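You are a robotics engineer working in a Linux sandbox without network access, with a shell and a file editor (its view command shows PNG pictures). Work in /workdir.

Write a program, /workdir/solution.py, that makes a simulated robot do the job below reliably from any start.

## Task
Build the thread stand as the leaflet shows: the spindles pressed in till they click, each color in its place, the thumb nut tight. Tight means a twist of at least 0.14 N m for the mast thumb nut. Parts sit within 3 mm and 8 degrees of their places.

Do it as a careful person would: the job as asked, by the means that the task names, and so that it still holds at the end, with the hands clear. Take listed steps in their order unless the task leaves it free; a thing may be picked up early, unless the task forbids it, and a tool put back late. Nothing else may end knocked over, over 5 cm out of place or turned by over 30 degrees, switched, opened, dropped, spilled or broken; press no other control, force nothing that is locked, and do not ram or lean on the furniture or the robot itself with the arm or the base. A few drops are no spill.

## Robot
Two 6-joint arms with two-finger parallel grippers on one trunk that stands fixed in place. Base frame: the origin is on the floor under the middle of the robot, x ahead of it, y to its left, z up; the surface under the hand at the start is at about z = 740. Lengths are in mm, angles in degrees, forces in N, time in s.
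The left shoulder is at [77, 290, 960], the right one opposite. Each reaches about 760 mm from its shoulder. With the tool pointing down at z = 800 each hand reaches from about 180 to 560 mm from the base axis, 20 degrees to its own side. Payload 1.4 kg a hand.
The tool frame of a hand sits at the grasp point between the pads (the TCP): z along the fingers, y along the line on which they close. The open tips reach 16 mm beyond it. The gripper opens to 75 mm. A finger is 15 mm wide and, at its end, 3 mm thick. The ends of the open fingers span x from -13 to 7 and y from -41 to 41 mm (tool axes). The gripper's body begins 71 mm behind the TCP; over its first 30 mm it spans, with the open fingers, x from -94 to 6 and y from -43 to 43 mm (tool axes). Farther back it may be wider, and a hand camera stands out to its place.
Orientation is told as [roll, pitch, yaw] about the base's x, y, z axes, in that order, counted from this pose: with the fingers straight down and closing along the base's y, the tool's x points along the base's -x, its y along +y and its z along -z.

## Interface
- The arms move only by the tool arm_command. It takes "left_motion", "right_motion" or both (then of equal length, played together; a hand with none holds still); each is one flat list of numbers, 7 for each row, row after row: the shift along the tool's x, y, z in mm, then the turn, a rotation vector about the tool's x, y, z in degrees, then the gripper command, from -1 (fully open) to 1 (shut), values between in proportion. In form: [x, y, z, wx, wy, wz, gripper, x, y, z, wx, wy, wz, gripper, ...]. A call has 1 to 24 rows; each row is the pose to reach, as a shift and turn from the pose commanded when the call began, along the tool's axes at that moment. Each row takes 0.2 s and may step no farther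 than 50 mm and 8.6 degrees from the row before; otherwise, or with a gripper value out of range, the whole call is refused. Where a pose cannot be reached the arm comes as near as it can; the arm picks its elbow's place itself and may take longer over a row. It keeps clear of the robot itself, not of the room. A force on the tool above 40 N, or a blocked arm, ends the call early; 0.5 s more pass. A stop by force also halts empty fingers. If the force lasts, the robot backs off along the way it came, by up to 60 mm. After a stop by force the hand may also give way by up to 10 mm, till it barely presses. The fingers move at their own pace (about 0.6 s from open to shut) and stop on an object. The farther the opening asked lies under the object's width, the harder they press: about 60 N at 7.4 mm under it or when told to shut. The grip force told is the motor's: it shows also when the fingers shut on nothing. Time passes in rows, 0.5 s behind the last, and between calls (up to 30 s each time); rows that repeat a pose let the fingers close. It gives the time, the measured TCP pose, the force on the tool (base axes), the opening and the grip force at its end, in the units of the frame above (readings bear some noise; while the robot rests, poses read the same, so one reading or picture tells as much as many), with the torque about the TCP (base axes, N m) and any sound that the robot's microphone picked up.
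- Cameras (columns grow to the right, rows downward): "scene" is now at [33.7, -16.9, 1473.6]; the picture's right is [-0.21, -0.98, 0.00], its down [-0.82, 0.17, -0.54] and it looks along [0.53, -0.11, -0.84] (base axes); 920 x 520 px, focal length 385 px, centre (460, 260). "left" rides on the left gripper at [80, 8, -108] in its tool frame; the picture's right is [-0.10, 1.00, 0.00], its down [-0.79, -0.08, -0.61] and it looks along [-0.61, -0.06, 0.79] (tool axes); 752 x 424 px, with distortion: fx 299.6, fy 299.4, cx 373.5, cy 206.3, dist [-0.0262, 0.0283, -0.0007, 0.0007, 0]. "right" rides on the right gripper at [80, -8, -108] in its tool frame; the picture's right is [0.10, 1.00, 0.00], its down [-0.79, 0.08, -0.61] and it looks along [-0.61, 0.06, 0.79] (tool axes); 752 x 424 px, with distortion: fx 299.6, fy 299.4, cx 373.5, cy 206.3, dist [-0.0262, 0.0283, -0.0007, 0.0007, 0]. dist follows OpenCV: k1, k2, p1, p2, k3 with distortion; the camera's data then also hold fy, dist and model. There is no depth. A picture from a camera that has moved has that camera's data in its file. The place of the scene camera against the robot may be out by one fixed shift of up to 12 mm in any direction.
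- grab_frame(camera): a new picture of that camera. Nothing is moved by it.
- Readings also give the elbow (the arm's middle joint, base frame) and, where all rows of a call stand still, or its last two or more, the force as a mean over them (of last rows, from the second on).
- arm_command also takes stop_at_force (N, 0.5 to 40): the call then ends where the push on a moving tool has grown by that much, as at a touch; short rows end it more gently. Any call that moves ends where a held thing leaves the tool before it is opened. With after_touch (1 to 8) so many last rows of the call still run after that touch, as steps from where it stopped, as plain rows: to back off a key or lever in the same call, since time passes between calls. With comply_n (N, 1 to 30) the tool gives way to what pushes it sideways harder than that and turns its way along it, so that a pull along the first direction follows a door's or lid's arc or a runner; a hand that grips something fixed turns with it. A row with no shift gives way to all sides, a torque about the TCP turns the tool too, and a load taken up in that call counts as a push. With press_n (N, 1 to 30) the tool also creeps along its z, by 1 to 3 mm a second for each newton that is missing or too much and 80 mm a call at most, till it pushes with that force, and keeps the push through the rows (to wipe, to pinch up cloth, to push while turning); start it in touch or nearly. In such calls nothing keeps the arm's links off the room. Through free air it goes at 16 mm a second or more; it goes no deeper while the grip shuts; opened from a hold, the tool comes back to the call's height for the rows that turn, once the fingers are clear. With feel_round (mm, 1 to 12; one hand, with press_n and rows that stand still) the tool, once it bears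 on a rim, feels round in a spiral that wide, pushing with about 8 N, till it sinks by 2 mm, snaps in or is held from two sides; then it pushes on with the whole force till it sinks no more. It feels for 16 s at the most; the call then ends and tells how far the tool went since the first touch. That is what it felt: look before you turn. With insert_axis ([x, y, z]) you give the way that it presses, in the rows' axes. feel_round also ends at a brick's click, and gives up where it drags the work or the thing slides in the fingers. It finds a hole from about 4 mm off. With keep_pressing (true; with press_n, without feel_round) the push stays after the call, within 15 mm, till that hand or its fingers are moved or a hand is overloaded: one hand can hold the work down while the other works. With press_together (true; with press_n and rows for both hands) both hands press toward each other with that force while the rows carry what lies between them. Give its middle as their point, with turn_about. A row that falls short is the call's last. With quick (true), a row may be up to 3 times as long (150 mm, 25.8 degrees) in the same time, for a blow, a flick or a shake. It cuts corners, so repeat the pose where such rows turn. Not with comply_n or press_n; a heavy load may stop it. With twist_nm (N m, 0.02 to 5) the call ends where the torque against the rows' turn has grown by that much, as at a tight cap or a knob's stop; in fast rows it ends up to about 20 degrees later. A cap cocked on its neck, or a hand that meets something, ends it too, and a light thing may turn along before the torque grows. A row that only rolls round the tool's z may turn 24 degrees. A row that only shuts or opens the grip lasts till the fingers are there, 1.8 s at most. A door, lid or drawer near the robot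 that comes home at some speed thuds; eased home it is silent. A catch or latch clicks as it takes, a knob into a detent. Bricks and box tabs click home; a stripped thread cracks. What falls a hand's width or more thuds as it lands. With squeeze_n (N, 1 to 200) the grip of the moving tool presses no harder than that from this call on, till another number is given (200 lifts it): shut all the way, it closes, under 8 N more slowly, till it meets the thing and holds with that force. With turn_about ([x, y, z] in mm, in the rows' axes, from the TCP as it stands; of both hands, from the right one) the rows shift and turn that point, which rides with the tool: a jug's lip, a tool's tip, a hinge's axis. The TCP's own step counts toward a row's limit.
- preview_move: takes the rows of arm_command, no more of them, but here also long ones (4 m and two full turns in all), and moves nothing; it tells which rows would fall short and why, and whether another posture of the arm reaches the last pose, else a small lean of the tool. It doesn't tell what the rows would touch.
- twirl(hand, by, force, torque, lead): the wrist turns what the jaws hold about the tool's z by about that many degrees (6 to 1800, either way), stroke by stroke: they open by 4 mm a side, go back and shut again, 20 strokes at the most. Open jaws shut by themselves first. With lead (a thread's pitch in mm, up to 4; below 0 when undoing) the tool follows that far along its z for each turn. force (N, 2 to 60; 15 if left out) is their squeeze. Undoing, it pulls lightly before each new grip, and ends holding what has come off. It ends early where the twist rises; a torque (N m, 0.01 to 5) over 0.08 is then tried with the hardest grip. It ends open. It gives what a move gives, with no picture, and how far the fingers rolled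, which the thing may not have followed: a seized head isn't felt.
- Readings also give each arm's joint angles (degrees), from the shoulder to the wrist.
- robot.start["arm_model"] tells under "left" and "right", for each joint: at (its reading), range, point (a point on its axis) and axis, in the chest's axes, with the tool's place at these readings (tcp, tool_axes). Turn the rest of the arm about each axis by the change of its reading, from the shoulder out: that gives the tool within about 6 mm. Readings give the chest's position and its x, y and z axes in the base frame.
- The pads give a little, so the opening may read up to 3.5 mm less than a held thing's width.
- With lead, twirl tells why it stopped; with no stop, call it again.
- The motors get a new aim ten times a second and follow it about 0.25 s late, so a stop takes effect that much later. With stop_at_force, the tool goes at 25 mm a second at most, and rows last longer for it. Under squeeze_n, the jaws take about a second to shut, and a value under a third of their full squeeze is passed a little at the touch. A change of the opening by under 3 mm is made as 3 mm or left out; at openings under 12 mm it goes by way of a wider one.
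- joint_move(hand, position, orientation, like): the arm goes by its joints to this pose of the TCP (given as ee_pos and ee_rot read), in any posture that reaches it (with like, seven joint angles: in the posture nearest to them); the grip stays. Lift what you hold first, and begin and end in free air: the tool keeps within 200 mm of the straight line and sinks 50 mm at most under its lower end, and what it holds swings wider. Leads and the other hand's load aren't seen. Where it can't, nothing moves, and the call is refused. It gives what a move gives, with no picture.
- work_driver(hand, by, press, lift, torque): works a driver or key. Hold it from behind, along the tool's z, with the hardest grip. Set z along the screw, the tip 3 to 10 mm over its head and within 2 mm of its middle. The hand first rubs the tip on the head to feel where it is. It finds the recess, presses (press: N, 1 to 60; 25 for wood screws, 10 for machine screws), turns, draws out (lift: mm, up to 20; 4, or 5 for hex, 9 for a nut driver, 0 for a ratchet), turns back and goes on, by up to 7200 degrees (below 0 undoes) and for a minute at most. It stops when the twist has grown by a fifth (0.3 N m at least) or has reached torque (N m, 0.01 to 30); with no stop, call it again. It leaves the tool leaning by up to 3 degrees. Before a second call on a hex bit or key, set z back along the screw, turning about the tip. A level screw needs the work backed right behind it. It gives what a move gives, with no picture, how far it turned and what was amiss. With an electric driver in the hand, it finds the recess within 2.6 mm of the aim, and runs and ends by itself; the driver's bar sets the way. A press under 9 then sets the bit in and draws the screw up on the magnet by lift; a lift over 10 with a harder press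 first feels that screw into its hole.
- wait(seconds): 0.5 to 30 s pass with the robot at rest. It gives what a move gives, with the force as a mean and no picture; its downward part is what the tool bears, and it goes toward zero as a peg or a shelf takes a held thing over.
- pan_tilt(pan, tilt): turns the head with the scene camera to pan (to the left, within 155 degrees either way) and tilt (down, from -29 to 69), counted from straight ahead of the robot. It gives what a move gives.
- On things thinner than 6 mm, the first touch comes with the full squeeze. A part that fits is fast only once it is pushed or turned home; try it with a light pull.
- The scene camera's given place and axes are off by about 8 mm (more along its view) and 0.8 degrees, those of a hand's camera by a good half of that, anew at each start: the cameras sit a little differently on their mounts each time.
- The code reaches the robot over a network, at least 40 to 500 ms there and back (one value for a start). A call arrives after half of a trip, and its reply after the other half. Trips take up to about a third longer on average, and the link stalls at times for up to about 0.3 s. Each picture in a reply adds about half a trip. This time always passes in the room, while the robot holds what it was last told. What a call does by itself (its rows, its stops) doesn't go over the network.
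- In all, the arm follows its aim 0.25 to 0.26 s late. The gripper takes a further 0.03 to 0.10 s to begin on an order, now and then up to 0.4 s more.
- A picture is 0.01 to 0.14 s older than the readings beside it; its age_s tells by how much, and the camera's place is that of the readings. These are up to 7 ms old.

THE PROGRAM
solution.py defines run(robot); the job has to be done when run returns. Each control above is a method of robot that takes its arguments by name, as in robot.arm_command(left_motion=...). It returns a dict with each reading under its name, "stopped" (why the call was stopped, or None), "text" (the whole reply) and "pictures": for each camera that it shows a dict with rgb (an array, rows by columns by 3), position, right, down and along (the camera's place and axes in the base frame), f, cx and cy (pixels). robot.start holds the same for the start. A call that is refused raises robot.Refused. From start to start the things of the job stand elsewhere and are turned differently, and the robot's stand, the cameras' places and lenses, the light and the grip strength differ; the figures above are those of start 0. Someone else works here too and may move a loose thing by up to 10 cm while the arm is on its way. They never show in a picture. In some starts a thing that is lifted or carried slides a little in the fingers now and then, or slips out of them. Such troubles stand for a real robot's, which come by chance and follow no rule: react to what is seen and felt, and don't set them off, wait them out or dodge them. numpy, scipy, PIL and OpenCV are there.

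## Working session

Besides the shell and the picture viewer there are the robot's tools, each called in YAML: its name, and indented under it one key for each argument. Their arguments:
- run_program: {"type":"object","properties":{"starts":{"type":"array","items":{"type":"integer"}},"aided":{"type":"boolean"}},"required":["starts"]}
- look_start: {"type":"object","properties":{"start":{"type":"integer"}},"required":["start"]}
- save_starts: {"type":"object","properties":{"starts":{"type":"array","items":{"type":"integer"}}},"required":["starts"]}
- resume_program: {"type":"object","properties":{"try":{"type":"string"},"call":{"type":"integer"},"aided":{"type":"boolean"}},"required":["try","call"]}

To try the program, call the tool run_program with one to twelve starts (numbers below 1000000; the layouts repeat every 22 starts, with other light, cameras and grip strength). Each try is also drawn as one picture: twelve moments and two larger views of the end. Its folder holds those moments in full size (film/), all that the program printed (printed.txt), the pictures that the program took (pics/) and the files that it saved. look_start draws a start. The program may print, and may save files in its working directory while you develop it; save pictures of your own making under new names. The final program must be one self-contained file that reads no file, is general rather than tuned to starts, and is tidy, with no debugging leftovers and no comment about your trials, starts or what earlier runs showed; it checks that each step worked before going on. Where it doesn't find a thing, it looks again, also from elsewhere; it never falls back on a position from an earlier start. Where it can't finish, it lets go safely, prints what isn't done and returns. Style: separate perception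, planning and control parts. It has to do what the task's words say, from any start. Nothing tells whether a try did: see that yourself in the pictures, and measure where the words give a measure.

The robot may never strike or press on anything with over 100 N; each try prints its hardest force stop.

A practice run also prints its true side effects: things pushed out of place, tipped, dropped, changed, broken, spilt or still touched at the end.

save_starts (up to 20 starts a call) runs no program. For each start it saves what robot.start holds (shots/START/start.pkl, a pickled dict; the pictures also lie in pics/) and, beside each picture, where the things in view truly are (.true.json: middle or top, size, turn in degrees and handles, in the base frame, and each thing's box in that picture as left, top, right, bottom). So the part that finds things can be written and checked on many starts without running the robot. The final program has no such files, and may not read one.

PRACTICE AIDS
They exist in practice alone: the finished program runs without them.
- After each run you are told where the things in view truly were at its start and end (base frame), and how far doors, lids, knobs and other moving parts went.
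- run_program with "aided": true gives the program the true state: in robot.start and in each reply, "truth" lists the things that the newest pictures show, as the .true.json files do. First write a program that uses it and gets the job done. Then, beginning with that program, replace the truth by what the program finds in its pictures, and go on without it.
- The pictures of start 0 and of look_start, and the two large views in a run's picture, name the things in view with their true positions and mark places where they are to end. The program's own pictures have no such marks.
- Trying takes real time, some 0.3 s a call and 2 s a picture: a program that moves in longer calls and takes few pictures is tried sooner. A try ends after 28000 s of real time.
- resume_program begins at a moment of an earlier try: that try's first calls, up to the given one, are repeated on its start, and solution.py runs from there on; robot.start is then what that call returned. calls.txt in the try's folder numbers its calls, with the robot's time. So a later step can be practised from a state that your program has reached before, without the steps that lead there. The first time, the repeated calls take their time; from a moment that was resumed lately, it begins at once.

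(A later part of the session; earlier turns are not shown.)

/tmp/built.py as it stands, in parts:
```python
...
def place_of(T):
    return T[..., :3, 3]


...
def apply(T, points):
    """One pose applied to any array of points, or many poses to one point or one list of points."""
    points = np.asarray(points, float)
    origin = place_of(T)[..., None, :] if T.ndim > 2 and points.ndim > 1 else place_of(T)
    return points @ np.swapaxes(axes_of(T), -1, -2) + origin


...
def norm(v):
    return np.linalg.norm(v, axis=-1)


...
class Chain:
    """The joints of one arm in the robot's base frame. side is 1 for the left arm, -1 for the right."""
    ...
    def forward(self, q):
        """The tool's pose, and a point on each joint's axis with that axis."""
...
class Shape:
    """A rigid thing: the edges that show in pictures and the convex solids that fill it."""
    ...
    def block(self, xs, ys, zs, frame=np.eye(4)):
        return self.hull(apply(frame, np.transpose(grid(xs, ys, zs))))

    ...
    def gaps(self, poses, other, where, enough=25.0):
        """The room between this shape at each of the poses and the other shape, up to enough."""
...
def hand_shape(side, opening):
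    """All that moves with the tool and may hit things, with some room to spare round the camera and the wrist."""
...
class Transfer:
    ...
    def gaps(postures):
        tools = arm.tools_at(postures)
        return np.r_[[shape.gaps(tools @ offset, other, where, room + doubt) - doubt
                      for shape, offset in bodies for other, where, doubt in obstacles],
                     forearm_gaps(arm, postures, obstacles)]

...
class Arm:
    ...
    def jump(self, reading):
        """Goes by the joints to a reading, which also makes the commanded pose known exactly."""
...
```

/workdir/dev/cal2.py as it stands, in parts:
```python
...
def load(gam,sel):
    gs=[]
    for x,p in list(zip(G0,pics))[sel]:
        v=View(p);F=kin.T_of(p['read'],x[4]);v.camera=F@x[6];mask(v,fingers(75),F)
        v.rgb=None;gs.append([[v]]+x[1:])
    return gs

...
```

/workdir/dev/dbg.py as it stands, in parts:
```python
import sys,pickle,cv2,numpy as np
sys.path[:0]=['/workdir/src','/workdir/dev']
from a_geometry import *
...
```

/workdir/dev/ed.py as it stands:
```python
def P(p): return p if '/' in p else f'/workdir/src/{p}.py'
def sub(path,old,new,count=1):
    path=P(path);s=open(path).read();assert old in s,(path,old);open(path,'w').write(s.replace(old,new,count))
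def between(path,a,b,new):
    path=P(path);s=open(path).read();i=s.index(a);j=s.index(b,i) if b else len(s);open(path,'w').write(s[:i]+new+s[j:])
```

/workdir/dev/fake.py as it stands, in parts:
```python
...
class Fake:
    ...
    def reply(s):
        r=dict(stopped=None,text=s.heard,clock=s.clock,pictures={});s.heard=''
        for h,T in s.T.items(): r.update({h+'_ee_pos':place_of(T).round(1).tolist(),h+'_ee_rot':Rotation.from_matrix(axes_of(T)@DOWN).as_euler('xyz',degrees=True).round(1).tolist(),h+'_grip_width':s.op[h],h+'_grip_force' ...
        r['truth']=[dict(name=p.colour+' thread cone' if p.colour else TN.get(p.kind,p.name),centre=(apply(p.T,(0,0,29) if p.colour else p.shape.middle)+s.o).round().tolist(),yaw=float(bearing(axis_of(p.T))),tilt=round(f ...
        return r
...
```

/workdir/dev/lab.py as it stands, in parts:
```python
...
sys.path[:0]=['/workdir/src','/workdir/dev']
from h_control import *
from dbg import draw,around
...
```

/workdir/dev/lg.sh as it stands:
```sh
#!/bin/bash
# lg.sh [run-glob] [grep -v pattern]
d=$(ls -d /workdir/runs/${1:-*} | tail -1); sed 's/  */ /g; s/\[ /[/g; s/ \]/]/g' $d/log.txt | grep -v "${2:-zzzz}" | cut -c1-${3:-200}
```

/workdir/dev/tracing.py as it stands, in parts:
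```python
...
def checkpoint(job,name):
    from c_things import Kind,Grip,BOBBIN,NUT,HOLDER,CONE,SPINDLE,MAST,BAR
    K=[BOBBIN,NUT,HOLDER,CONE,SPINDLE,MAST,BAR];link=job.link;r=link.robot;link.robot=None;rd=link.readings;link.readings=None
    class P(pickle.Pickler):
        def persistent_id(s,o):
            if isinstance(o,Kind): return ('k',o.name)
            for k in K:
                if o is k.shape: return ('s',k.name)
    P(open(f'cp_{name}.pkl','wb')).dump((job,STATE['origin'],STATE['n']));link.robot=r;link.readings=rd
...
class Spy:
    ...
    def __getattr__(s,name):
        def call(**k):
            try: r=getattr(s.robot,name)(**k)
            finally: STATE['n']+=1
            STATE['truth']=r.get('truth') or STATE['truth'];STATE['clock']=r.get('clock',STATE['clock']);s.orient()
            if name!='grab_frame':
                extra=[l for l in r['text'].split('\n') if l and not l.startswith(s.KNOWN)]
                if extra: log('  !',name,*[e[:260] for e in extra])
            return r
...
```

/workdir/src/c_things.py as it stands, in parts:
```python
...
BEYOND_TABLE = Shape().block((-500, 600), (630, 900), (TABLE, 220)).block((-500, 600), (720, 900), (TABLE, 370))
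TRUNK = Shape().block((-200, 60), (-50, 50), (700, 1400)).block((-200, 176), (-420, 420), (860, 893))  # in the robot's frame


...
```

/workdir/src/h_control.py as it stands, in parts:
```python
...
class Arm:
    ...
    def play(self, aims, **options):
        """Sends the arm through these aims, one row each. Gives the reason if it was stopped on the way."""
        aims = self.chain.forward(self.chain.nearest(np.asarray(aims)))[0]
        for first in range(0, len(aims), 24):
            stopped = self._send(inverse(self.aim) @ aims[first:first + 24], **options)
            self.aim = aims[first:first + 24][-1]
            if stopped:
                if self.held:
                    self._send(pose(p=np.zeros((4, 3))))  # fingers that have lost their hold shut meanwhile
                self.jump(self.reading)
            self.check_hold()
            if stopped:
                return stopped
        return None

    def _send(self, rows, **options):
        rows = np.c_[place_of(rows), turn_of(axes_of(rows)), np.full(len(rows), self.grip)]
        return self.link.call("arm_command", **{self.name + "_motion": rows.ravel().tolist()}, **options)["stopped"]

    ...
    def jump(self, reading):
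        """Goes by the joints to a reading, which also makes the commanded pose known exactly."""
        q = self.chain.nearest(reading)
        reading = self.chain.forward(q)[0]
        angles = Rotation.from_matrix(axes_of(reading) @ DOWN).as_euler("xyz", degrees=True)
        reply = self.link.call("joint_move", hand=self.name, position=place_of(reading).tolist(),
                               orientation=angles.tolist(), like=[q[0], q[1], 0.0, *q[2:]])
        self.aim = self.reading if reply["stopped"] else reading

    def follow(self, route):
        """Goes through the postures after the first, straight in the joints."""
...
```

```bash
cd /workdir; export OMP_NUM_THREADS=1 OPENBLAS_NUM_THREADS=1; cat > /tmp/t4.py <<'E'
import sys;sys.path[:0]=['/workdir/src','/workdir/dev']
from n_job import *
import pickle,re,collections
np.set_printoptions(precision=0,suppress=True,linewidth=200)
D=pickle.load(open('/workdir/runs/033_start65/prev.pkl','rb'))
print(collections.Counter(re.sub(r'[-\d.]+','N',t)[:230] for q,t in D).most_common(8))
ch=Chain(-1);H=hand_shape(-1,75)
rows=[]
for q,t in D:
    T,P,_=ch.forward(q);pts=apply(T,H.samples)
    seg=np.linspace(P[1],P[2],12)
    col=np.maximum(norm(pts[:,:2]-(60,-300)),0)[pts[:,2]<1010].min(initial=999)
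    rows.append(('body' in t,H.gaps(T[None],TRUNK,np.eye(4),150.)[0],col,norm(pts[:,None]-seg).min(),q,place_of(T),t))
bad=[r for r in rows if r[0]];print(len(bad))
for r in sorted(bad,key=lambda r:-r[1])[:45]: print('%.0f %.0f %.0f'%r[1:4],r[4],r[5],re.findall(r'row \d: [^;]*;[^)]*',r[6])[-1:])
good=[r for r in rows if not r[0]]
for k in (1,2,3): print(k,np.sort([r[k] for r in good])[:25])
E
python3 /tmp/t4.py
```

```text
[('every row is in reach', 875), ("right hand would fall short: row N (row N: the arm would meet the robot's body; short by N mm and N degrees; no clear posture reaches the last pose from here; it does with the tool turned by [N, N, N] degrees about the base axes)", 17), ("right hand would fall short: row N, N (row N: the arm would meet the robot's body; short by N mm and N degrees; no clear posture reaches the last pose from here; it does with the tool turned by [N, N, N] degrees about the base axe", 6), ("right hand would fall short: row N, N (row N: the arm would meet the robot's body; short by N mm and N degrees; no clear posture reaches the last pose from here)", 1), ("right hand would fall short: row N (row N: the arm would meet the robot's body; short by N mm and N degrees; no clear posture reaches the last pose from here)", 1)]
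25
65 16 29 [-56. -71. 140.  66.  63. -23.] [ 171. -359.  999.] ["row 4: the arm would meet the robot's body; short by 31.0 mm and 7.0 degrees; no clear posture reaches the last pose from here; it does with the tool turned by [5.0, 14.0, 0.0] degrees about the base axes"]
58 29 35 [ -3. -43. 140.  50.  94.   8.] [ 244. -317.  959.] ["row 4: the arm would meet the robot's body; short by 6.0 mm and 1.0 degrees; no clear posture reaches the last pose from here; it does with the tool turned by [-12.0, 3.0, -8.0] degrees about the base axes"]
55 44 29 [ 74. -55. 144.  82. 145.  81.] [ 187. -263.  971.] ["row 4: the arm would meet the robot's body; short by 17.0 mm and 10.0 degrees; no clear posture reaches the last pose from here; it does with the tool turned by [-4.0, 12.0, -9.0] degrees about the base axes"]
51 45 26 [-31. -56. 152.  34.  85.  -2.] [ 244. -394.  957.] ["row 4: the arm would meet the robot's body; short by 26.0 mm and 7.0 degrees; no clear posture reaches the last pose from here; it does with the tool turned by [6.0, 14.0, 0.0] degrees about the base axes"]
46 20 38 [ 49. -48. 139.  54.  87.  -6.] [ 171. -166.  974.] ["row 4: the arm would meet the robot's body; short by 13.0 mm and 3.0 degrees; no clear posture reaches the last pose from here; it does with the tool turned by [-13.0, -1.0, -6.0] degrees about the base axes"]
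33 24 24 [-50. -77. 157.  44.  81.  17.] [ 198. -401.  956.] ["row 3: the arm would meet the robot's body; short by 24.0 mm and 7.0 degrees; no clear posture reaches the last pose from here; it does with the tool turned by [-4.0, 19.0, -23.0] degrees about the base axes"]
31 2 5 [-12. -83. 155.  57. 116.  19.] [ 171. -384.  949.] ["row 3: the arm would meet the robot's body; short by 38.0 mm and 8.0 degrees; no clear posture reaches the last pose from here"]
28 22 30 [ 45. -44. 140.  84. 122.  84.] [ 156. -277.  947.] ["row 4: the arm would meet the robot's body; short by 17.0 mm and 4.0 degrees; no clear posture reaches the last pose from here"]
26 53 42 [ 37. -45. 152.  40. 101.  27.] [ 215. -199.  910.] ["row 4: the arm would meet the robot's body; short by 31.0 mm and 3.0 degrees; no clear posture reaches the last pose from here; it does with the tool turned by [-12.0, -1.0, -8.0] degrees about the base axes"]
24 36 46 [-13. -59. 159.  33. 101.  30.] [ 248. -354.  920.] ["row 4: the arm would meet the robot's body; short by 12.0 mm and 5.0 degrees; no clear posture reaches the last pose from here; it does with the tool turned by [-6.0, 9.0, -10.0] degrees about the base axes"]
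20 4 3 [-16. -54. 150.  49.  90.   4.] [ 211. -341.  924.] ["row 3: the arm would meet the robot's body; short by 7.0 mm and 1.0 degrees; no clear posture reaches the last pose from here; it does with the tool turned by [-9.0, 26.0, -11.0] degrees about the base axes"]
19 11 35 [ 38. -69. 151.  72. 125.  50.] [ 167. -302.  929.] ["row 3: the arm would meet the robot's body; short by 14.0 mm and 2.0 degrees; no clear posture reaches the last pose from here; it does with the tool turned by [-7.0, 25.0, -14.0] degrees about the base axes"]
19 21 13 [-72. -68. 156.  52.  64. -21.] [ 157. -413.  927.] ["row 3: the arm would meet the robot's body; short by 31.0 mm and 6.0 degrees; no clear posture reaches the last pose from here; it does with the tool turned by [24.0, 6.0, 17.0] degrees about the base axes"]
17 27 11 [-24. -38. 151.  40.  82.   4.] [ 231. -345.  894.] ["row 4: the arm would meet the robot's body; short by 35.0 mm and 6.0 degrees; no clear posture reaches the last pose from here; it does with the tool turned by [-24.0, 13.0, -13.0] degrees about the base axes"]
16 40 31 [ -9. -47. 148.  59. 120.  41.] [ 175. -378.  921.] ["row 4: the arm would meet the robot's body; short by 43.0 mm and 11.0 degrees; no clear posture reaches the last pose from here; it does with the tool turned by [-8.0, 10.0, -8.0] degrees about the base axes"]
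16 11 10 [-26. -43. 148.  48. 109.   4.] [ 177. -414.  918.] ["row 4: the arm would meet the robot's body; short by 58.0 mm and 10.0 degrees; no clear posture reaches the last pose from here; it does with the tool turned by [-4.0, 26.0, -15.0] degrees about the base axes"]
10 3 12 [-19. -67. 161.  45. 125.  21.] [ 162. -423.  911.] ["row 3: the arm would meet the robot's body; short by 44.0 mm and 11.0 degrees; no clear posture reaches the last pose from here; it does with the tool turned by [-13.0, 14.0, -23.0] degrees about the base axes"]
8 50 42 [ -1. -18. 143.  51.  87. -16.] [ 205. -307.  875.] ["row 4: the arm would meet the robot's body; short by 4.0 mm and 1.0 degrees; no clear posture reaches the last pose from here; it does with the tool turned by [-4.0, 15.0, 0.0] degrees about the base axes"]
7 42 32 [ 57. -31. 147.  73. 132.  84.] [ 173. -270.  908.] ["row 4: the arm would meet the robot's body; short by 10.0 mm and 3.0 degrees; no clear posture reaches the last pose from here; it does with the tool turned by [-3.0, 11.0, -9.0] degrees about the base axes"]
6 30 33 [-54. -29. 141.  57.  93.  18.] [ 151. -418.  911.] ["row 4: the arm would meet the robot's body; short by 21.0 mm and 6.0 degrees; no clear posture reaches the last pose from here; it does with the tool turned by [-5.0, 14.0, -3.0] degrees about the base axes"]
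3 204 190 [ 50.  20. 140. -15.  96.  21.] [291. -28. 778.] ["row 4: the arm would meet the robot's body; short by 9.0 mm and 1.0 degrees; no clear posture reaches the last pose from here; it does with the tool turned by [-7.0, 13.0, 2.0] degrees about the base axes"]
3 3 5 [-19. -80. 165.  42. 116.  -2.] [ 178. -419.  917.] ["row 3: the arm would meet the robot's body; short by 49.0 mm and 11.0 degrees; no clear posture reaches the last pose from here; it does with the tool turned by [17.0, -5.0, 24.0] degrees about the base axes"]
2 144 121 [ 47.   5. 145.  16. 138.  72.] [ 304. -179.  826.] ["row 4: the arm would meet the robot's body; short by 9.0 mm and 4.0 degrees; no clear posture reaches the last pose from here; it does with the tool turned by [-8.0, 5.0, -11.0] degrees about the base axes"]
2 120 121 [-34.   8. 152.  -9.  93.   2.] [ 281. -458.  779.] ["row 4: the arm would meet the robot's body; short by 17.0 mm and 3.0 degrees; no clear posture reaches the last pose from here; it does with the tool turned by [-11.0, 8.0, -7.0] degrees about the base axes"]
1 59 40 [-73. -29. 170.  -7.  65. -35.] [ 173. -514.  850.] ["row 4: the arm would meet the robot's body; short by 26.0 mm and 5.0 degrees; no clear posture reaches the last pose from here; it does with the tool turned by [-1.0, 11.0, -10.0] degrees about the base axes"]
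1 [1. 1. 2. 2. 2. 2. 2. 2. 2. 3. 3. 3. 3. 3. 3. 3. 3. 3. 3. 3. 4. 4. 4. 4. 4.]
2 [33. 42. 43. 44. 46. 49. 51. 52. 52. 55. 55. 57. 57. 58. 58. 60. 61. 62. 62. 62. 63. 64. 64. 64. 66.]
3 [37. 37. 40. 40. 41. 42. 45. 45. 45. 46. 47. 48. 49. 50. 50. 51. 52. 52. 52. 54. 54. 54. 55. 56. 56.]
```

```bash
cd /workdir; export OMP_NUM_THREADS=1 OPENBLAS_NUM_THREADS=1; python3 - <<'E'
import sys;sys.path[:0]=['dev']
from ed import *
sub('c_things','''TRUNK = Shape().block((-200, 60), (-50, 50), (700, 1400)).block((-200, 176), (-420, 420), (860, 893))  # in the robot's frame
''','''TRUNK = (Shape().block((-200, 60), (-50, 50), (700, 1400)).block((-200, 180), (-420, 420), (856, 897))  # in the robot's frame
         .rod((60, 300, 893), (60, 300, 1010), 64).rod((60, -300, 893), (60, -300, 1010), 64))
''')
sub('h_control','''                self.jump(self.reading)
''','''                self.aim = self.reading
                self.jump(self.reading)
''')
sub('h_control','''        return self.link.call("arm_command", **{self.name + "_motion": rows.ravel().tolist()}, **options)["stopped"]''',
'''        reply = self.link.call("arm_command", **{self.name + "_motion": rows.ravel().tolist()}, **options)
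        return reply["stopped"] or ("a pose is out of reach" if "out of reach" in reply["text"] else None)''')
sub('/workdir/dev/tracing.py',"if l and not l.startswith(s.KNOWN)]","if l and (not l.startswith(s.KNOWN) or l.startswith(('left hand','right hand')))]")
E
dev/lg.sh "030_start66" "look" 190 | awk -F'[# ]' '($2>40 && $2<100) || ($2>285 && $2<430)' | grep -v "ev 0 " | head -90
```

```text
#42 recognise thumb nut [11] sup [0.67] lvl True lead 0.25 ev 73 SURE [29. -235. 8.] err[0.3 -0. 0.6] tilt 0.0/0
#45 recognise red cone [12] sup [0.8] lvl True lead 0.50 ev 171 SURE [-46. -304. 31.] err[0.6 -0.4 -0.1] tilt 0.1/0
#47 recognise blue cone [13] sup [0.76] lvl True lead 0.76 ev 169 SURE [-14. -383. 20.] err[-0.1 -0.6 -0.1] tilt 0.1/0
#54 recognise cone holder [14] sup [0.62] lvl True lead 0.74 ev 119 SURE [38. 324. 14.] err[1.1 -0.2 0.2] tilt 0.1/0
#54 STEP ready clock 116.8 real 130 cpu 25
#57 base 0.7962404571696854 [0.78 -0.09 0. 0. -0. -0.11]
#57 moved? cone holder
#60 recognise cone holder [15] sup [0.62] lvl True lead 0.79 ev 117 SURE [38. 324. 14.] err[1.2 -0.2 0.2] tilt 0.1/0
#60 PLAN cone holder [226. 167. 3.] left final=False cost 9.1 az-11 tilt59 lean-30 hold az0 tilt53 lean0 to [-34. 459. -11.]
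#64 fit cone holder [16] 0.63/187 [0.8 0.1 -0. -0. -0. 0.] err[2.2 -1.5 0.2] tilt 0.1/0 base [0.2 0.1 0.]
#66 fit cone holder [17] 0.45/75 [0.1 -0.8 0. -0. -0. -0.] err[2.3 -2.3 0.3] tilt 0.1/0 base [0.2 0.1 0.]
#70 closed cone holder w 17.6 g 15.9 off [5.4 -4. 12.2 -1.3 -2.4 0.]
#71 ! arm_command stopped in row 5 (left hand): the held thing left the tool; the commanded pose is now the measured one
#73 MISHAP the cone holder slipped out of the left hand @ check_hold < play < must_play < nudge < correct < shift < take < move_aside
#78 base 0.7967415943029387 [0.78 -0.09 -0. 0. -0. -0.12]
#79 base 0.796053313202451 [0.78 -0.09 -0. 0. -0. -0.12]
#83 recognise cone holder [18] sup [0.61] lvl True lead 0.65 ev 86 SURE [243. 150. 3.] err[0.9 0. 0.3] tilt 0.1/0
#83 PLAN cone holder [243. 150. 3.] None
#86 base 0.7969391836730103 [0.78 -0.08 0. 0. 0. -0.11]
#86 moved? cone holder
#89 recognise cone holder [19] sup [0.61] lvl True lead 0.62 ev 87 SURE [244. 149. 3.] err[1.1 -0.8 0.3] tilt 0.1/0
#89 PLAN bobbin [124. 25. 6.] right final=True cost 0.3 az20 tilt35 lean0 hold az0 tilt35 lean0 to [39. -80. 22.]
#95 fit bobbin [20] 0.64/134 [-0.1 0. 0.1 0. -0. 0.] err[0. 0.1 -0.1] tilt 0.2/0 base [0.2 0.1 0.]
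#97 fit bobbin [21] 0.58/138 [0.5 0.1 0. 0. -0.1 -0.] err[0.5 0.2 -0.1] tilt 0.2/0 base [0.2 0.1 0.]
#286 bear off[-0.9 -0.4 7.9 -0.1 0.1 -0.1] push[-1.8 -0.6 0.5] F[1. 0.3 0.7] w6.8
#287 ! arm_command heard: snap
#287 pressed off[-1. -0.4 -0.5 -0.1 0.5 0.4] push[-3.2 -0.8 2.8] F[1.4 0.3 -1.3] w6.8 None
#292 fit spindle [64, 65] 0.62/117 0.53/90 [-0. -0.1 0.2 0. -0.1 -0.] err[0.7 0.3 0.9] tilt 0.1/0 base [-0.3 0.4 0.]
#292 seated spindle [-0.04 -0.08 0.21 0.02 -0.05 -0.] 0.6039899231669668 0.6063926659031015 [-0.01 -0.06 0.19 0.02 -0.05 -0.]
#292 STEP spindle clock 610.0 real 786 cpu 78
#296 base 0.7256600430119714 [-0.3 0.84 0. -0. 0. 0.07]
#296 PLAN cone holder [244. 149. 3.] None
#296 MISHAP no hand can get at the cone holder @ make_room < fetch < install
#297 base 0.7302524013761513 [-0.23 0.8 0. -0. 0. 0.04]
#298 base 0.7297986584063876 [-0.27 0.82 0. -0. 0. 0.04]
#301 recognise cone holder [66] sup [0.62] lvl False lead 1.00 ev 22 - [-68. 272. -3.] err[8. -4. -17.3] tilt 121.9/0
#303 recognise cone holder [66, 67] sup [0.62 0.22] lvl False lead 0.62 ev 27 - [-68. 273. -5.] err[7.7 -3.2 -19.] tilt 126.4/0
#307 recognise cone holder [66, 67, 68] sup [0.62 0.19 0.18] lvl False lead 1.00 ev 29 - [-68. 273. -3.] err[7.1 -3.1 -17.5] tilt 124.0/0
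#317 recognise cone holder [72] sup [0.33] lvl False lead 1.00 ev 12 - [94. -377. 14.] err[-148.8 -527.2 11.] tilt 96.8/0
#329 recognise cone holder [77] sup [0.5] lvl False lead 0.10 ev 56 - [-99. 1. 4.] err[-23.3 -275.1 -10.1] tilt 129.8/0
#331 recognise cone holder [77, 78] sup [0.51 0.06] lvl False lead 1.00 ev 37 - [-99. 1. 4.] err[-23.7 -274.8 -9.7] tilt 129.8/0
#334 recognise cone holder [77, 78, 79] sup [0.49 0.06 0.27] lvl False lead 0.18 ev 43 - [-99. -0. 5.] err[-23.8 -276.3 -8.7] tilt 129.7/0
#337 recognise cone holder [80] sup [0.3] lvl False lead 1.00 ev 12 - [159. -374. 10.] err[-83.9 -524.3 7.2] tilt 95.1/0
#340 recognise cone holder [80, 81] sup [0.27 0.15] lvl False lead 1.00 ev 5 - [164. -376. 7.] err[-78. -525.7 3.8] tilt 95.4/0
#350 recognise cone holder [85] sup [0.3] lvl False lead 0.14 ev 17 - [95. -368. 5.] err[-147.6 -518.1 1.8] tilt 114.7/0
#358 recognise cone holder [89] sup [0.29] lvl False lead 0.85 ev 15 - [65. -375. 9.] err[-177.9 -525.3 5.7] tilt 128.2/0
#362 recognise cone holder [91] sup [0.34] lvl False lead 0.17 ev 27 - [30. -100. 24.] err[-212.5 -250. 21.4] tilt 56.6/0
#364 recognise cone holder [91, 92] sup [0.37 0.19] lvl False lead 0.27 ev 18 - [3. -100. 26.] err[-239.9 -249.7 22.9] tilt 85.2/0
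#367 MISHAP the cone holder doesn't show anywhere @ search_for < make_sure_of < fetch < install
#370 base 0.7231752106065338 [-0.14 0.79 0. -0. 0. 0.05]
#371 base 0.7234935000977896 [-0.15 0.77 0. -0. 0. 0.06]
#376 recognise cone holder [95] sup [0.6] lvl False lead 1.00 ev 20 - [-67. 272. -3.] err[8. -4. -17.2] tilt 121.6/0
#378 recognise cone holder [95, 96] sup [0.59 0.13] lvl False lead 0.23 ev 23 - [-69. 272. -3.] err[6.6 -3.7 -17.4] tilt 128.8/0
#382 recognise cone holder [95, 96, 97] sup [0.53 0.18 0.17] lvl False lead 1.00 ev 20 - [-69. 273. -4.] err[6.9 -2.6 -17.9] tilt 125.7/0
#388 recognise cone holder [99] sup [0.42] lvl False lead 0.16 ev 33 - [144. -237. 31.] err[-98.7 -387.4 27.8] tilt 48.1/0
#390 recognise cone holder [99, 100] sup [0.38 0.14] lvl False lead 0.03 ev 21 - [149. -237. 26.] err[-93.8 -386.6 23.5] tilt 45.9/0
#395 recognise cone holder [102] sup [0.38] lvl False lead 0.60 ev 27 - [75. -376. 8.] err[-167.9 -525.8 5.4] tilt 98.1/0
#407 recognise cone holder [107] sup [0.51] lvl False lead 1.00 ev 57 - [-99. 1. 4.] err[-23.2 -275.3 -10.2] tilt 129.8/0
#409 recognise cone holder [107, 108] sup [0.47 0.04] lvl False lead 0.09 ev 24 - [-98. 4. 3.] err[-22.8 -272.3 -10.6] tilt 129.5/0
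#412 recognise cone holder [107, 108, 109] sup [0.58 0.06 0.44] lvl False lead 0.03 ev 44 SURE [-77. 0. 17.] err[-1.6 -275.7 3.3] tilt 50.9/0
#412 PLAN cone holder [-77. 0. 17.] right final=True cost 4.6 az1 tilt14 lean0 hold az0 tilt65 lean0 to [-26. 75. 22.]
#416 fit cone holder [110] 0.53/146 [2.4 0. -1.6 -0.2 5.3 0.3] err[0.9 -275.7 1.6] tilt 56.3/0 base [-0.3 0.5 0.1]
#418 fit cone holder [111] 0.46/153 [1.4 -0.2 -1.8 -0.2 -0.2 0.3] err[2.2 -275.9 -0.2] tilt 56.0/0 base [-0.3 0.5 0.1]
#422 closed cone holder w 2.4 g 18.0 off [-0.1 -0.5 -1.3 0.1 0.1 0.1]
#424 MISHAP the fingers missed the cone holder @ take < fetch < install
#429 base 0.7375777728010163 [-0.18 0.75 0. -0. 0. -0.06]
```

```bash
cd /workdir; ls; wc -l src/*.py; df -h . | tail -1; free -m; ls runs | tail -20; du -sh runs
```

```text
dev
pics
runs
shots
solution.py
src
start0
tab.py
v
   141 src/a_geometry.py
    61 src/b_kinematics.py
   132 src/c_shapes.py
   243 src/c_things.py
   279 src/d_fitting.py
   115 src/e_calibration.py
   111 src/f_world.py
   290 src/g_planning.py
   219 src/h_control.py
   239 src/i_survey.py
   303 src/j_sight.py
   160 src/k_handling.py
   167 src/l_finding.py
   238 src/m_fitting_in.py
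   188 src/n_job.py
  2886 total
/dev/vda        252G   34G   48G  42% /
               total        used        free      shared  buff/cache   available
Mem:            3984         348        3607          13         258        3635
Swap:              0           0           0
027_start12
027_start14
027_start15
027_start2
027_start21
027_start3
027_start4
028_start0
029_start10
030_start45
030_start50
030_start53
030_start60
030_start62
030_start63
030_start65
030_start66
031_start65
032_start65
033_start65
32G	runs
```

```bash
cd /workdir; cat src/n_job.py src/l_finding.py
```

```text
import numpy as np
from m_fitting_in import *
from tracing import trace

# ======================================================================== the job

ATTEMPTS = 9


class Job:
    """Builds the stand in the leaflet's order, and keeps a list of what is still to do."""

    def __init__(self, robot):
        self.link, self.world = Link(robot), World()
        self.world.arms = [Arm(self.link, "left"), Arm(self.link, "right")]
        self.to_do = ["bobbin", "mast", "spindles", "cone holders", "cones", "guide bar", "thumb nut"]
        self.awkward = []

    def run(self):
        world = self.world
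        colours = self.get_ready()
        self.fit(BOBBIN, [Place(BOBBIN_SEAT)])
        mast, = self.fit(MAST, [Place(MAST_SEAT)])
        spindles = self.fit(SPINDLE, [Place(seat) for seat in SPINDLE_SEATS])
        holders = self.fit(HOLDER, [Place(at(0, 0, COLLAR), spindle) for spindle in spindles])
        self.fit(CONE, [Place(at(0, 0, FLANGE), holder) for holder in holders], colours)
        bar, = self.fit(BAR, [Place(at(0, 0, MAST_SHOULDER), mast)])
        nut, = (part for part in world.parts if part.kind is NUT)
        self.persist(self.fasten, nut, Place(at(0, 0, BAR_THICKNESS + THREAD_START), bar))
        if abs(world.skew_of(bar)) > 3:
            self.persist(centre_bar, world, bar, np.sign(world.skew_of(bar)))
        self.to_do = [f"check of the {part.name}" for part in self.persist(unseen_parts, world)]
        if self.to_do:
            raise Mishap("not all parts show in their places")

    def get_ready(self):
        """Finds everything. Gives the cones' colours from left to right."""
        world = self.world
        for arm in world.arms:
            arm.jump(parking_reading(arm))
        colours = survey_room(self.link, world)
        loose = [*(Part(CONE, colour=colour) for colour in colours), Part(NUT), *(Part(HOLDER) for _ in range(3)), Part(BOBBIN)]
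        world.parts = [Part(MAST, MAST_ON_BEARERS, 1.0), Part(BAR, BAR_ON_BEARERS, 1.0),
                       *(Part(SPINDLE, seat, 1.0) for seat in RACK_SEATS), *loose]
        view = clear_view(world)
        find_stand(world, view)
        spot_parts(world, view)
        for arm in world.arms:
            self.persist(calibrate, world, arm)
        for part in sorted(world.placed(), key=lambda part: -part.middle[1]):
            if part.doubt > 2 and not self.persist(locate, world, part):
                part.lose()
        for part in loose:
            self.persist(make_sure_of, world, part)
        stand = [(shape, world.base @ T) for shape, T in FINISHED_STAND]
        self.awkward = [part for part in loose if part.kind is not BOBBIN and not stays_handy(world, part, stand)]
        trace("step", self, "ready")
        return colours

    def persist(self, action, *arguments):
        """Does the action, putting things right and trying again where it goes wrong."""
        for attempt in range(ATTEMPTS):
            try:
                if attempt:
                    self.recover(attempt)
                return action(*arguments)
            except (Mishap, ValueError) as mishap:  # a fit or a plan with nothing to go on raises the latter
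                trace("mishap", self, mishap)
                last = mishap
        raise last

    def recover(self, attempt):
        """Draws the hands back and looks for the stand; a held part is put down if it has slid, else every other time."""
        world = self.world
        for arm in world.arms:
            withdraw(world, arm)
        find_stand(world, clear_view(world))
        for arm in world.arms:
            if arm.held and (attempt % 2 == 0 or arm.has_slid):
                put_aside(world, arm, is_urgent=attempt > 2)

    def fit(self, kind, places, colours=None):
        """Puts a part of the kind at each of the places. Gives the parts."""
        parts = []
        for place, colour in zip(places, colours or [None] * len(places)):
            candidates = [part for part in self.world.parts if part.kind is kind and part.colour == colour and not part.place]
            part = min(candidates, key=lambda part: (part not in self.awkward, part.T is None, -part.whereabouts[1]))
            self.awkward = [other for other in self.awkward if other is not part and not self.persist(self.move_aside, other)]
            self.persist(self.install, part, place)
            parts.append(part)
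            trace("step", self, part.name)
        self.to_do.pop(0)
        return parts

    def move_aside(self, part):
        """Moves a part to a free spot if a hand can get at it. Tells whether it could."""
        world = self.world
        if world.holder_of(part):
            put_aside(world, world.holder_of(part))
            return True
        take_stock(world)
        make_sure_of(world, part)
        transfer = plan_staging(world, part)
        trace("plan", part, transfer)
        if transfer:
            take(world, part, transfer)
            set_down(world, transfer.arm, transfer.goal)
        return transfer is not None

    def fetch(self, part, place):
        """Gets the part into a hand that can bring it to its place, by way of free spots if need be."""
        world = self.world
        for _ in range(5):
            make_sure_of(world, part)
            goal, rise = world.pose_of(place), part.kind.entry + HOVER
            transfer = plan_transfer(world, part, goal, rise + 10)
            trace("plan", part, transfer)
            if transfer is None:
                self.make_room(part)
                continue
            is_threaded = norm(place_of(part.T - goal)[:2]) < 5
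            take(world, part, transfer, rise - height_over(goal, part.T) if is_threaded else LIFT)
            if transfer.final:
                return
            set_down(world, transfer.arm, transfer.goal)
        raise Mishap(f"no hand can bring the {part.name} to its place")

    def make_room(self, part):
        neighbours = [other for other in self.world.placed(part) if other.kind.round and not other.place
                      and other.kind is not SPINDLE and norm(other.middle - part.middle) < 120]
        if not any(self.move_aside(other) for other in sorted(neighbours, key=lambda other: norm(other.middle - part.middle))):
            part.dead_ends.append(part.middle)
            part.lose()
            raise Mishap(f"no hand can get at the {part.name}")

    def install(self, part, place):
        world = self.world
        if not world.holder_of(part):
            view = take_stock(world, part)
            if is_found_in_place(world, part, place):
                return world.seat(part, place)
            if part.T is not None and part.level and seems_moved(view, part):
                part.doubt = 12.0
            self.fetch(part, place)
        arm = world.holder_of(part)
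        put_in(world, arm, place)
        if not sits_in_place(world, [arm, other_arm(world, arm)], part, place):
            raise Mishap(f"the {part.name} doesn't sit in its place")
        world.seat(part, place)

    def fasten(self, nut, place):
        """Sets the nut on its thread, runs it down, and tightens it on the bar once that stands square."""
        world, bar = self.world, place.host
        if not nut.place:
            self.install(nut, place)
            trace("step", self, "nut on")
        screwing = Screwing(world, nut)
        screwing.approach()
        screwing.run_down(1.0)
        if abs(world.skew_of(bar) - 1) > 1.5:
            screwing.leave()
            centre_bar(world, bar, 1.5)
            screwing.approach()
        trace("step", self, "run down")
        screwing.tighten()
        screwing.leave()

    def finish(self):
        """Puts down what is still held, and takes the hands away."""
        for arm in self.world.arms:
            try:
                withdraw(self.world, arm)
                if arm.held:
                    put_aside(self.world, arm)
                park(self.world, arm)
            except Exception as trouble:
                print(f"The {arm.name} hand couldn't be cleared: {trouble}.")


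def run(robot):
    job = Job(robot)
    try:
        job.run()
        print("The thread stand is built.")
    except Exception as trouble:
        trace("mishap", job, trouble)
        print(f"Stopped: {trouble}. Not done: {', '.join(job.to_do)}.")
    job.finish()
from contextlib import suppress
import numpy as np
from k_handling import *
from tracing import trace

# ======================================================================== control: looking for things

HEAD_POSES = ((0, 55), (18, 48), (-18, 48), (0, 42), (0, 65))


def survey_room(link, world):
    """Finds the board, the base and what stands about, and reads the leaflet. Gives the cones' colours in their order."""
    for pan, tilt in HEAD_POSES:
        link.call("pan_tilt", pan=pan, tilt=tilt)
        view = link.view("scene")
        board = find_board(view)
        leaflet = board and read_leaflet(view.at(board[1]))
        if leaflet:
            break
    else:
        raise Mishap("the parts board and the leaflet don't show")
    (robot_base, camera), (colours, sheet) = board, leaflet
    for arm in world.arms:
        arm.calibration = Calibration(arm.chain, robot_base, arm.posture)
        arm.update()
    world.head = Head(link, camera)
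    world.fixtures = [(TRUNK, robot_base), (BEYOND_TABLE, np.eye(4))]
    world.clutter = [(shape, np.eye(4)) for shape in (sheet, *Survey(view.at(camera), world).clutter())]
    return colours


def free_arms(world):
    return [arm for arm in world.arms if not arm.held]


def clear_view(world):
    """A picture from the head with the free arms out of the way."""
    for arm in free_arms(world):
        park(world, arm)
    return world.head.view()


def find_stand(world, view):
    """Follows the base to where the head's picture shows it, if it has moved. Tells whether it shows."""
    T = find_base(view, world)
    if T is not None and (np.abs(difference(T, world.base)) > (2.5, 2.5, 2.5, 1.5, 1.5, 1.5)).any():
        world.move_base(T)
    return T is not None


def calibrate(world, arm):
    """Finds where the hand's camera sits and how the arm's readings are off, by looking at the base."""
    mount, good_looks = None, 0
    for x, y, elevation, distance in ((0, 0, 60, 290), (0, 60, 40, 225), (30, 130, 70, 225), (0, 0, 45, 360), (0, 40, 70, 290)):
        if post_lookout(world, [arm], apply(world.base, (x, y * arm.side, 10)), elevation=elevation, distance=distance):
            if mount is None:
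                mount = find_camera_mount(arm.link.view(arm.name), arm.side, arm.opening)
                arm.mount = arm.mount if mount is None else mount
            good_looks += see_stand(world, arm)
        if good_looks == 3:
            return park(world, arm)
    raise Mishap(f"the {arm.name} hand's camera doesn't show the base")


def locate(world, part):
    """Takes a close look at a part whose place is roughly known, and more from elsewhere if in doubt.

    Tells whether it is there.
    """
    recognition = Recognition(world, part)
    for _ in range(3):
        sights = [part.middle - view.eye for view in recognition.views]
        arm = post_lookout(world, free_arms(world), part.middle, subjects=[part], sights=sights)
        if arm is None:
            break
        recognition.add(placed_view(world, arm))
        if recognition.is_sure:
            part.T, part.level, part.doubt = recognition.best.T, recognition.best.is_level, 2.0
            return True
        if recognition.is_hopeless:
            break
    return False


def leads(world, part):
    """Rough poses at which a lost part may lie: by what is new to the head's camera, by all it shows, then by the hands'."""
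    view, last = clear_view(world), part.lost_at
    if part.backdrop:
        yield from Survey(view, world, part.backdrop).spots(part)[:3]
    yield from Survey(view, world).spots(part)[:3]
    targets = np.array([(0, 0, 0), (140, 0, 0), (-170, 0, 0), *zip(*grid((-120, 120), (-200, 200), 0)), (-40, 380, 0), (-40, -380, 0)])
    for target in [last * (1, 1, 0), *targets[np.argsort(norm(targets - last))]]:
        arm = post_lookout(world, free_arms(world), target * 1.0, distance=290.0)
        if arm:
            yield from Survey(placed_view(world, arm), world).spots(part)[:2]


def search_for(world, part):
    """Looks all over the table for a part that isn't where it was thought to be."""
    part.lose()
    tried = 2 * part.dead_ends
    for T in leads(world, part):
        middle = apply(T, part.shape.middle)
        if sum(norm(middle - other) < 10 + part.shape.radius / 3 for other in tried) < 1 + (len(tried) > 8):
            tried.append(middle)
            part.suspect(T)
            if locate(world, part):
                return
            part.T = None
    raise Mishap(f"the {part.name} doesn't show anywhere")


def spot_parts(world, view):
    """Gives each part that has no pose yet a rough one, by the head's picture."""
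    survey = Survey(view, world)
    for part in world.parts:
        part.backdrop = view
        if part.T is None:
            part.suspect(next(iter(survey.spots(part)), None))


def make_sure_of(world, part):
    if part.T is None or part.doubt > 2 and not locate(world, part):
        search_for(world, part)


def take_stock(world, *without):
    """Looks over the table from the head, and finds again what has been moved."""
    view = clear_view(world)
    if not find_stand(world, view) and not (post_lookout(world, world.arms[:1], place_of(world.base), distance=290.0)
                                            and see_stand(world, world.arms[0])):
        raise Mishap("the base doesn't show")
    loose = world.placed(*world.seated, *without)
    for part in loose:
        if seems_moved(view, part):
            trace("note", "moved?", part.name)
            part.doubt = 12.0
    for part in loose:
        with suppress(Mishap):
            make_sure_of(world, part)
            part.backdrop = view
    return view


def is_found_in_place(world, part, place):
    """Whether a part that was last known to be close to its place sits in it, by a good look from both hands."""
    target = apply(world.pose_of(place), part.shape.middle)
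    if norm((part.whereabouts - target)[:2]) > 30:
        return False
    arms, sights = [], []
    for arm in world.arms:
        if post_lookout(world, [arm], target, subjects=[part, place.host], sights=sights, elevation=40.0):
            arms.append(arm)
            sights.append(target - place_of(arm.tool @ arm.mount))
    return sits_in_place(world, arms, part, place)


def unseen_parts(world):
    """The seated parts that don't show in their places from any side, but for those that the cones cover."""
    unseen = [part for part in world.seated if part.kind not in (SPINDLE, HOLDER)]
    for arm, height in ((arm, height) for height in (60, 160, 10) for arm in world.arms):
        target = apply(world.base, (20, 30 * arm.side, height))
        if unseen and post_lookout(world, [arm], target, subjects=world.seated, elevation=35.0, distance=225.0):
            shown = seen_in_place(world, arm)
            unseen = [part for part in unseen if part not in shown]
            park(world, arm)
    return unseen
```

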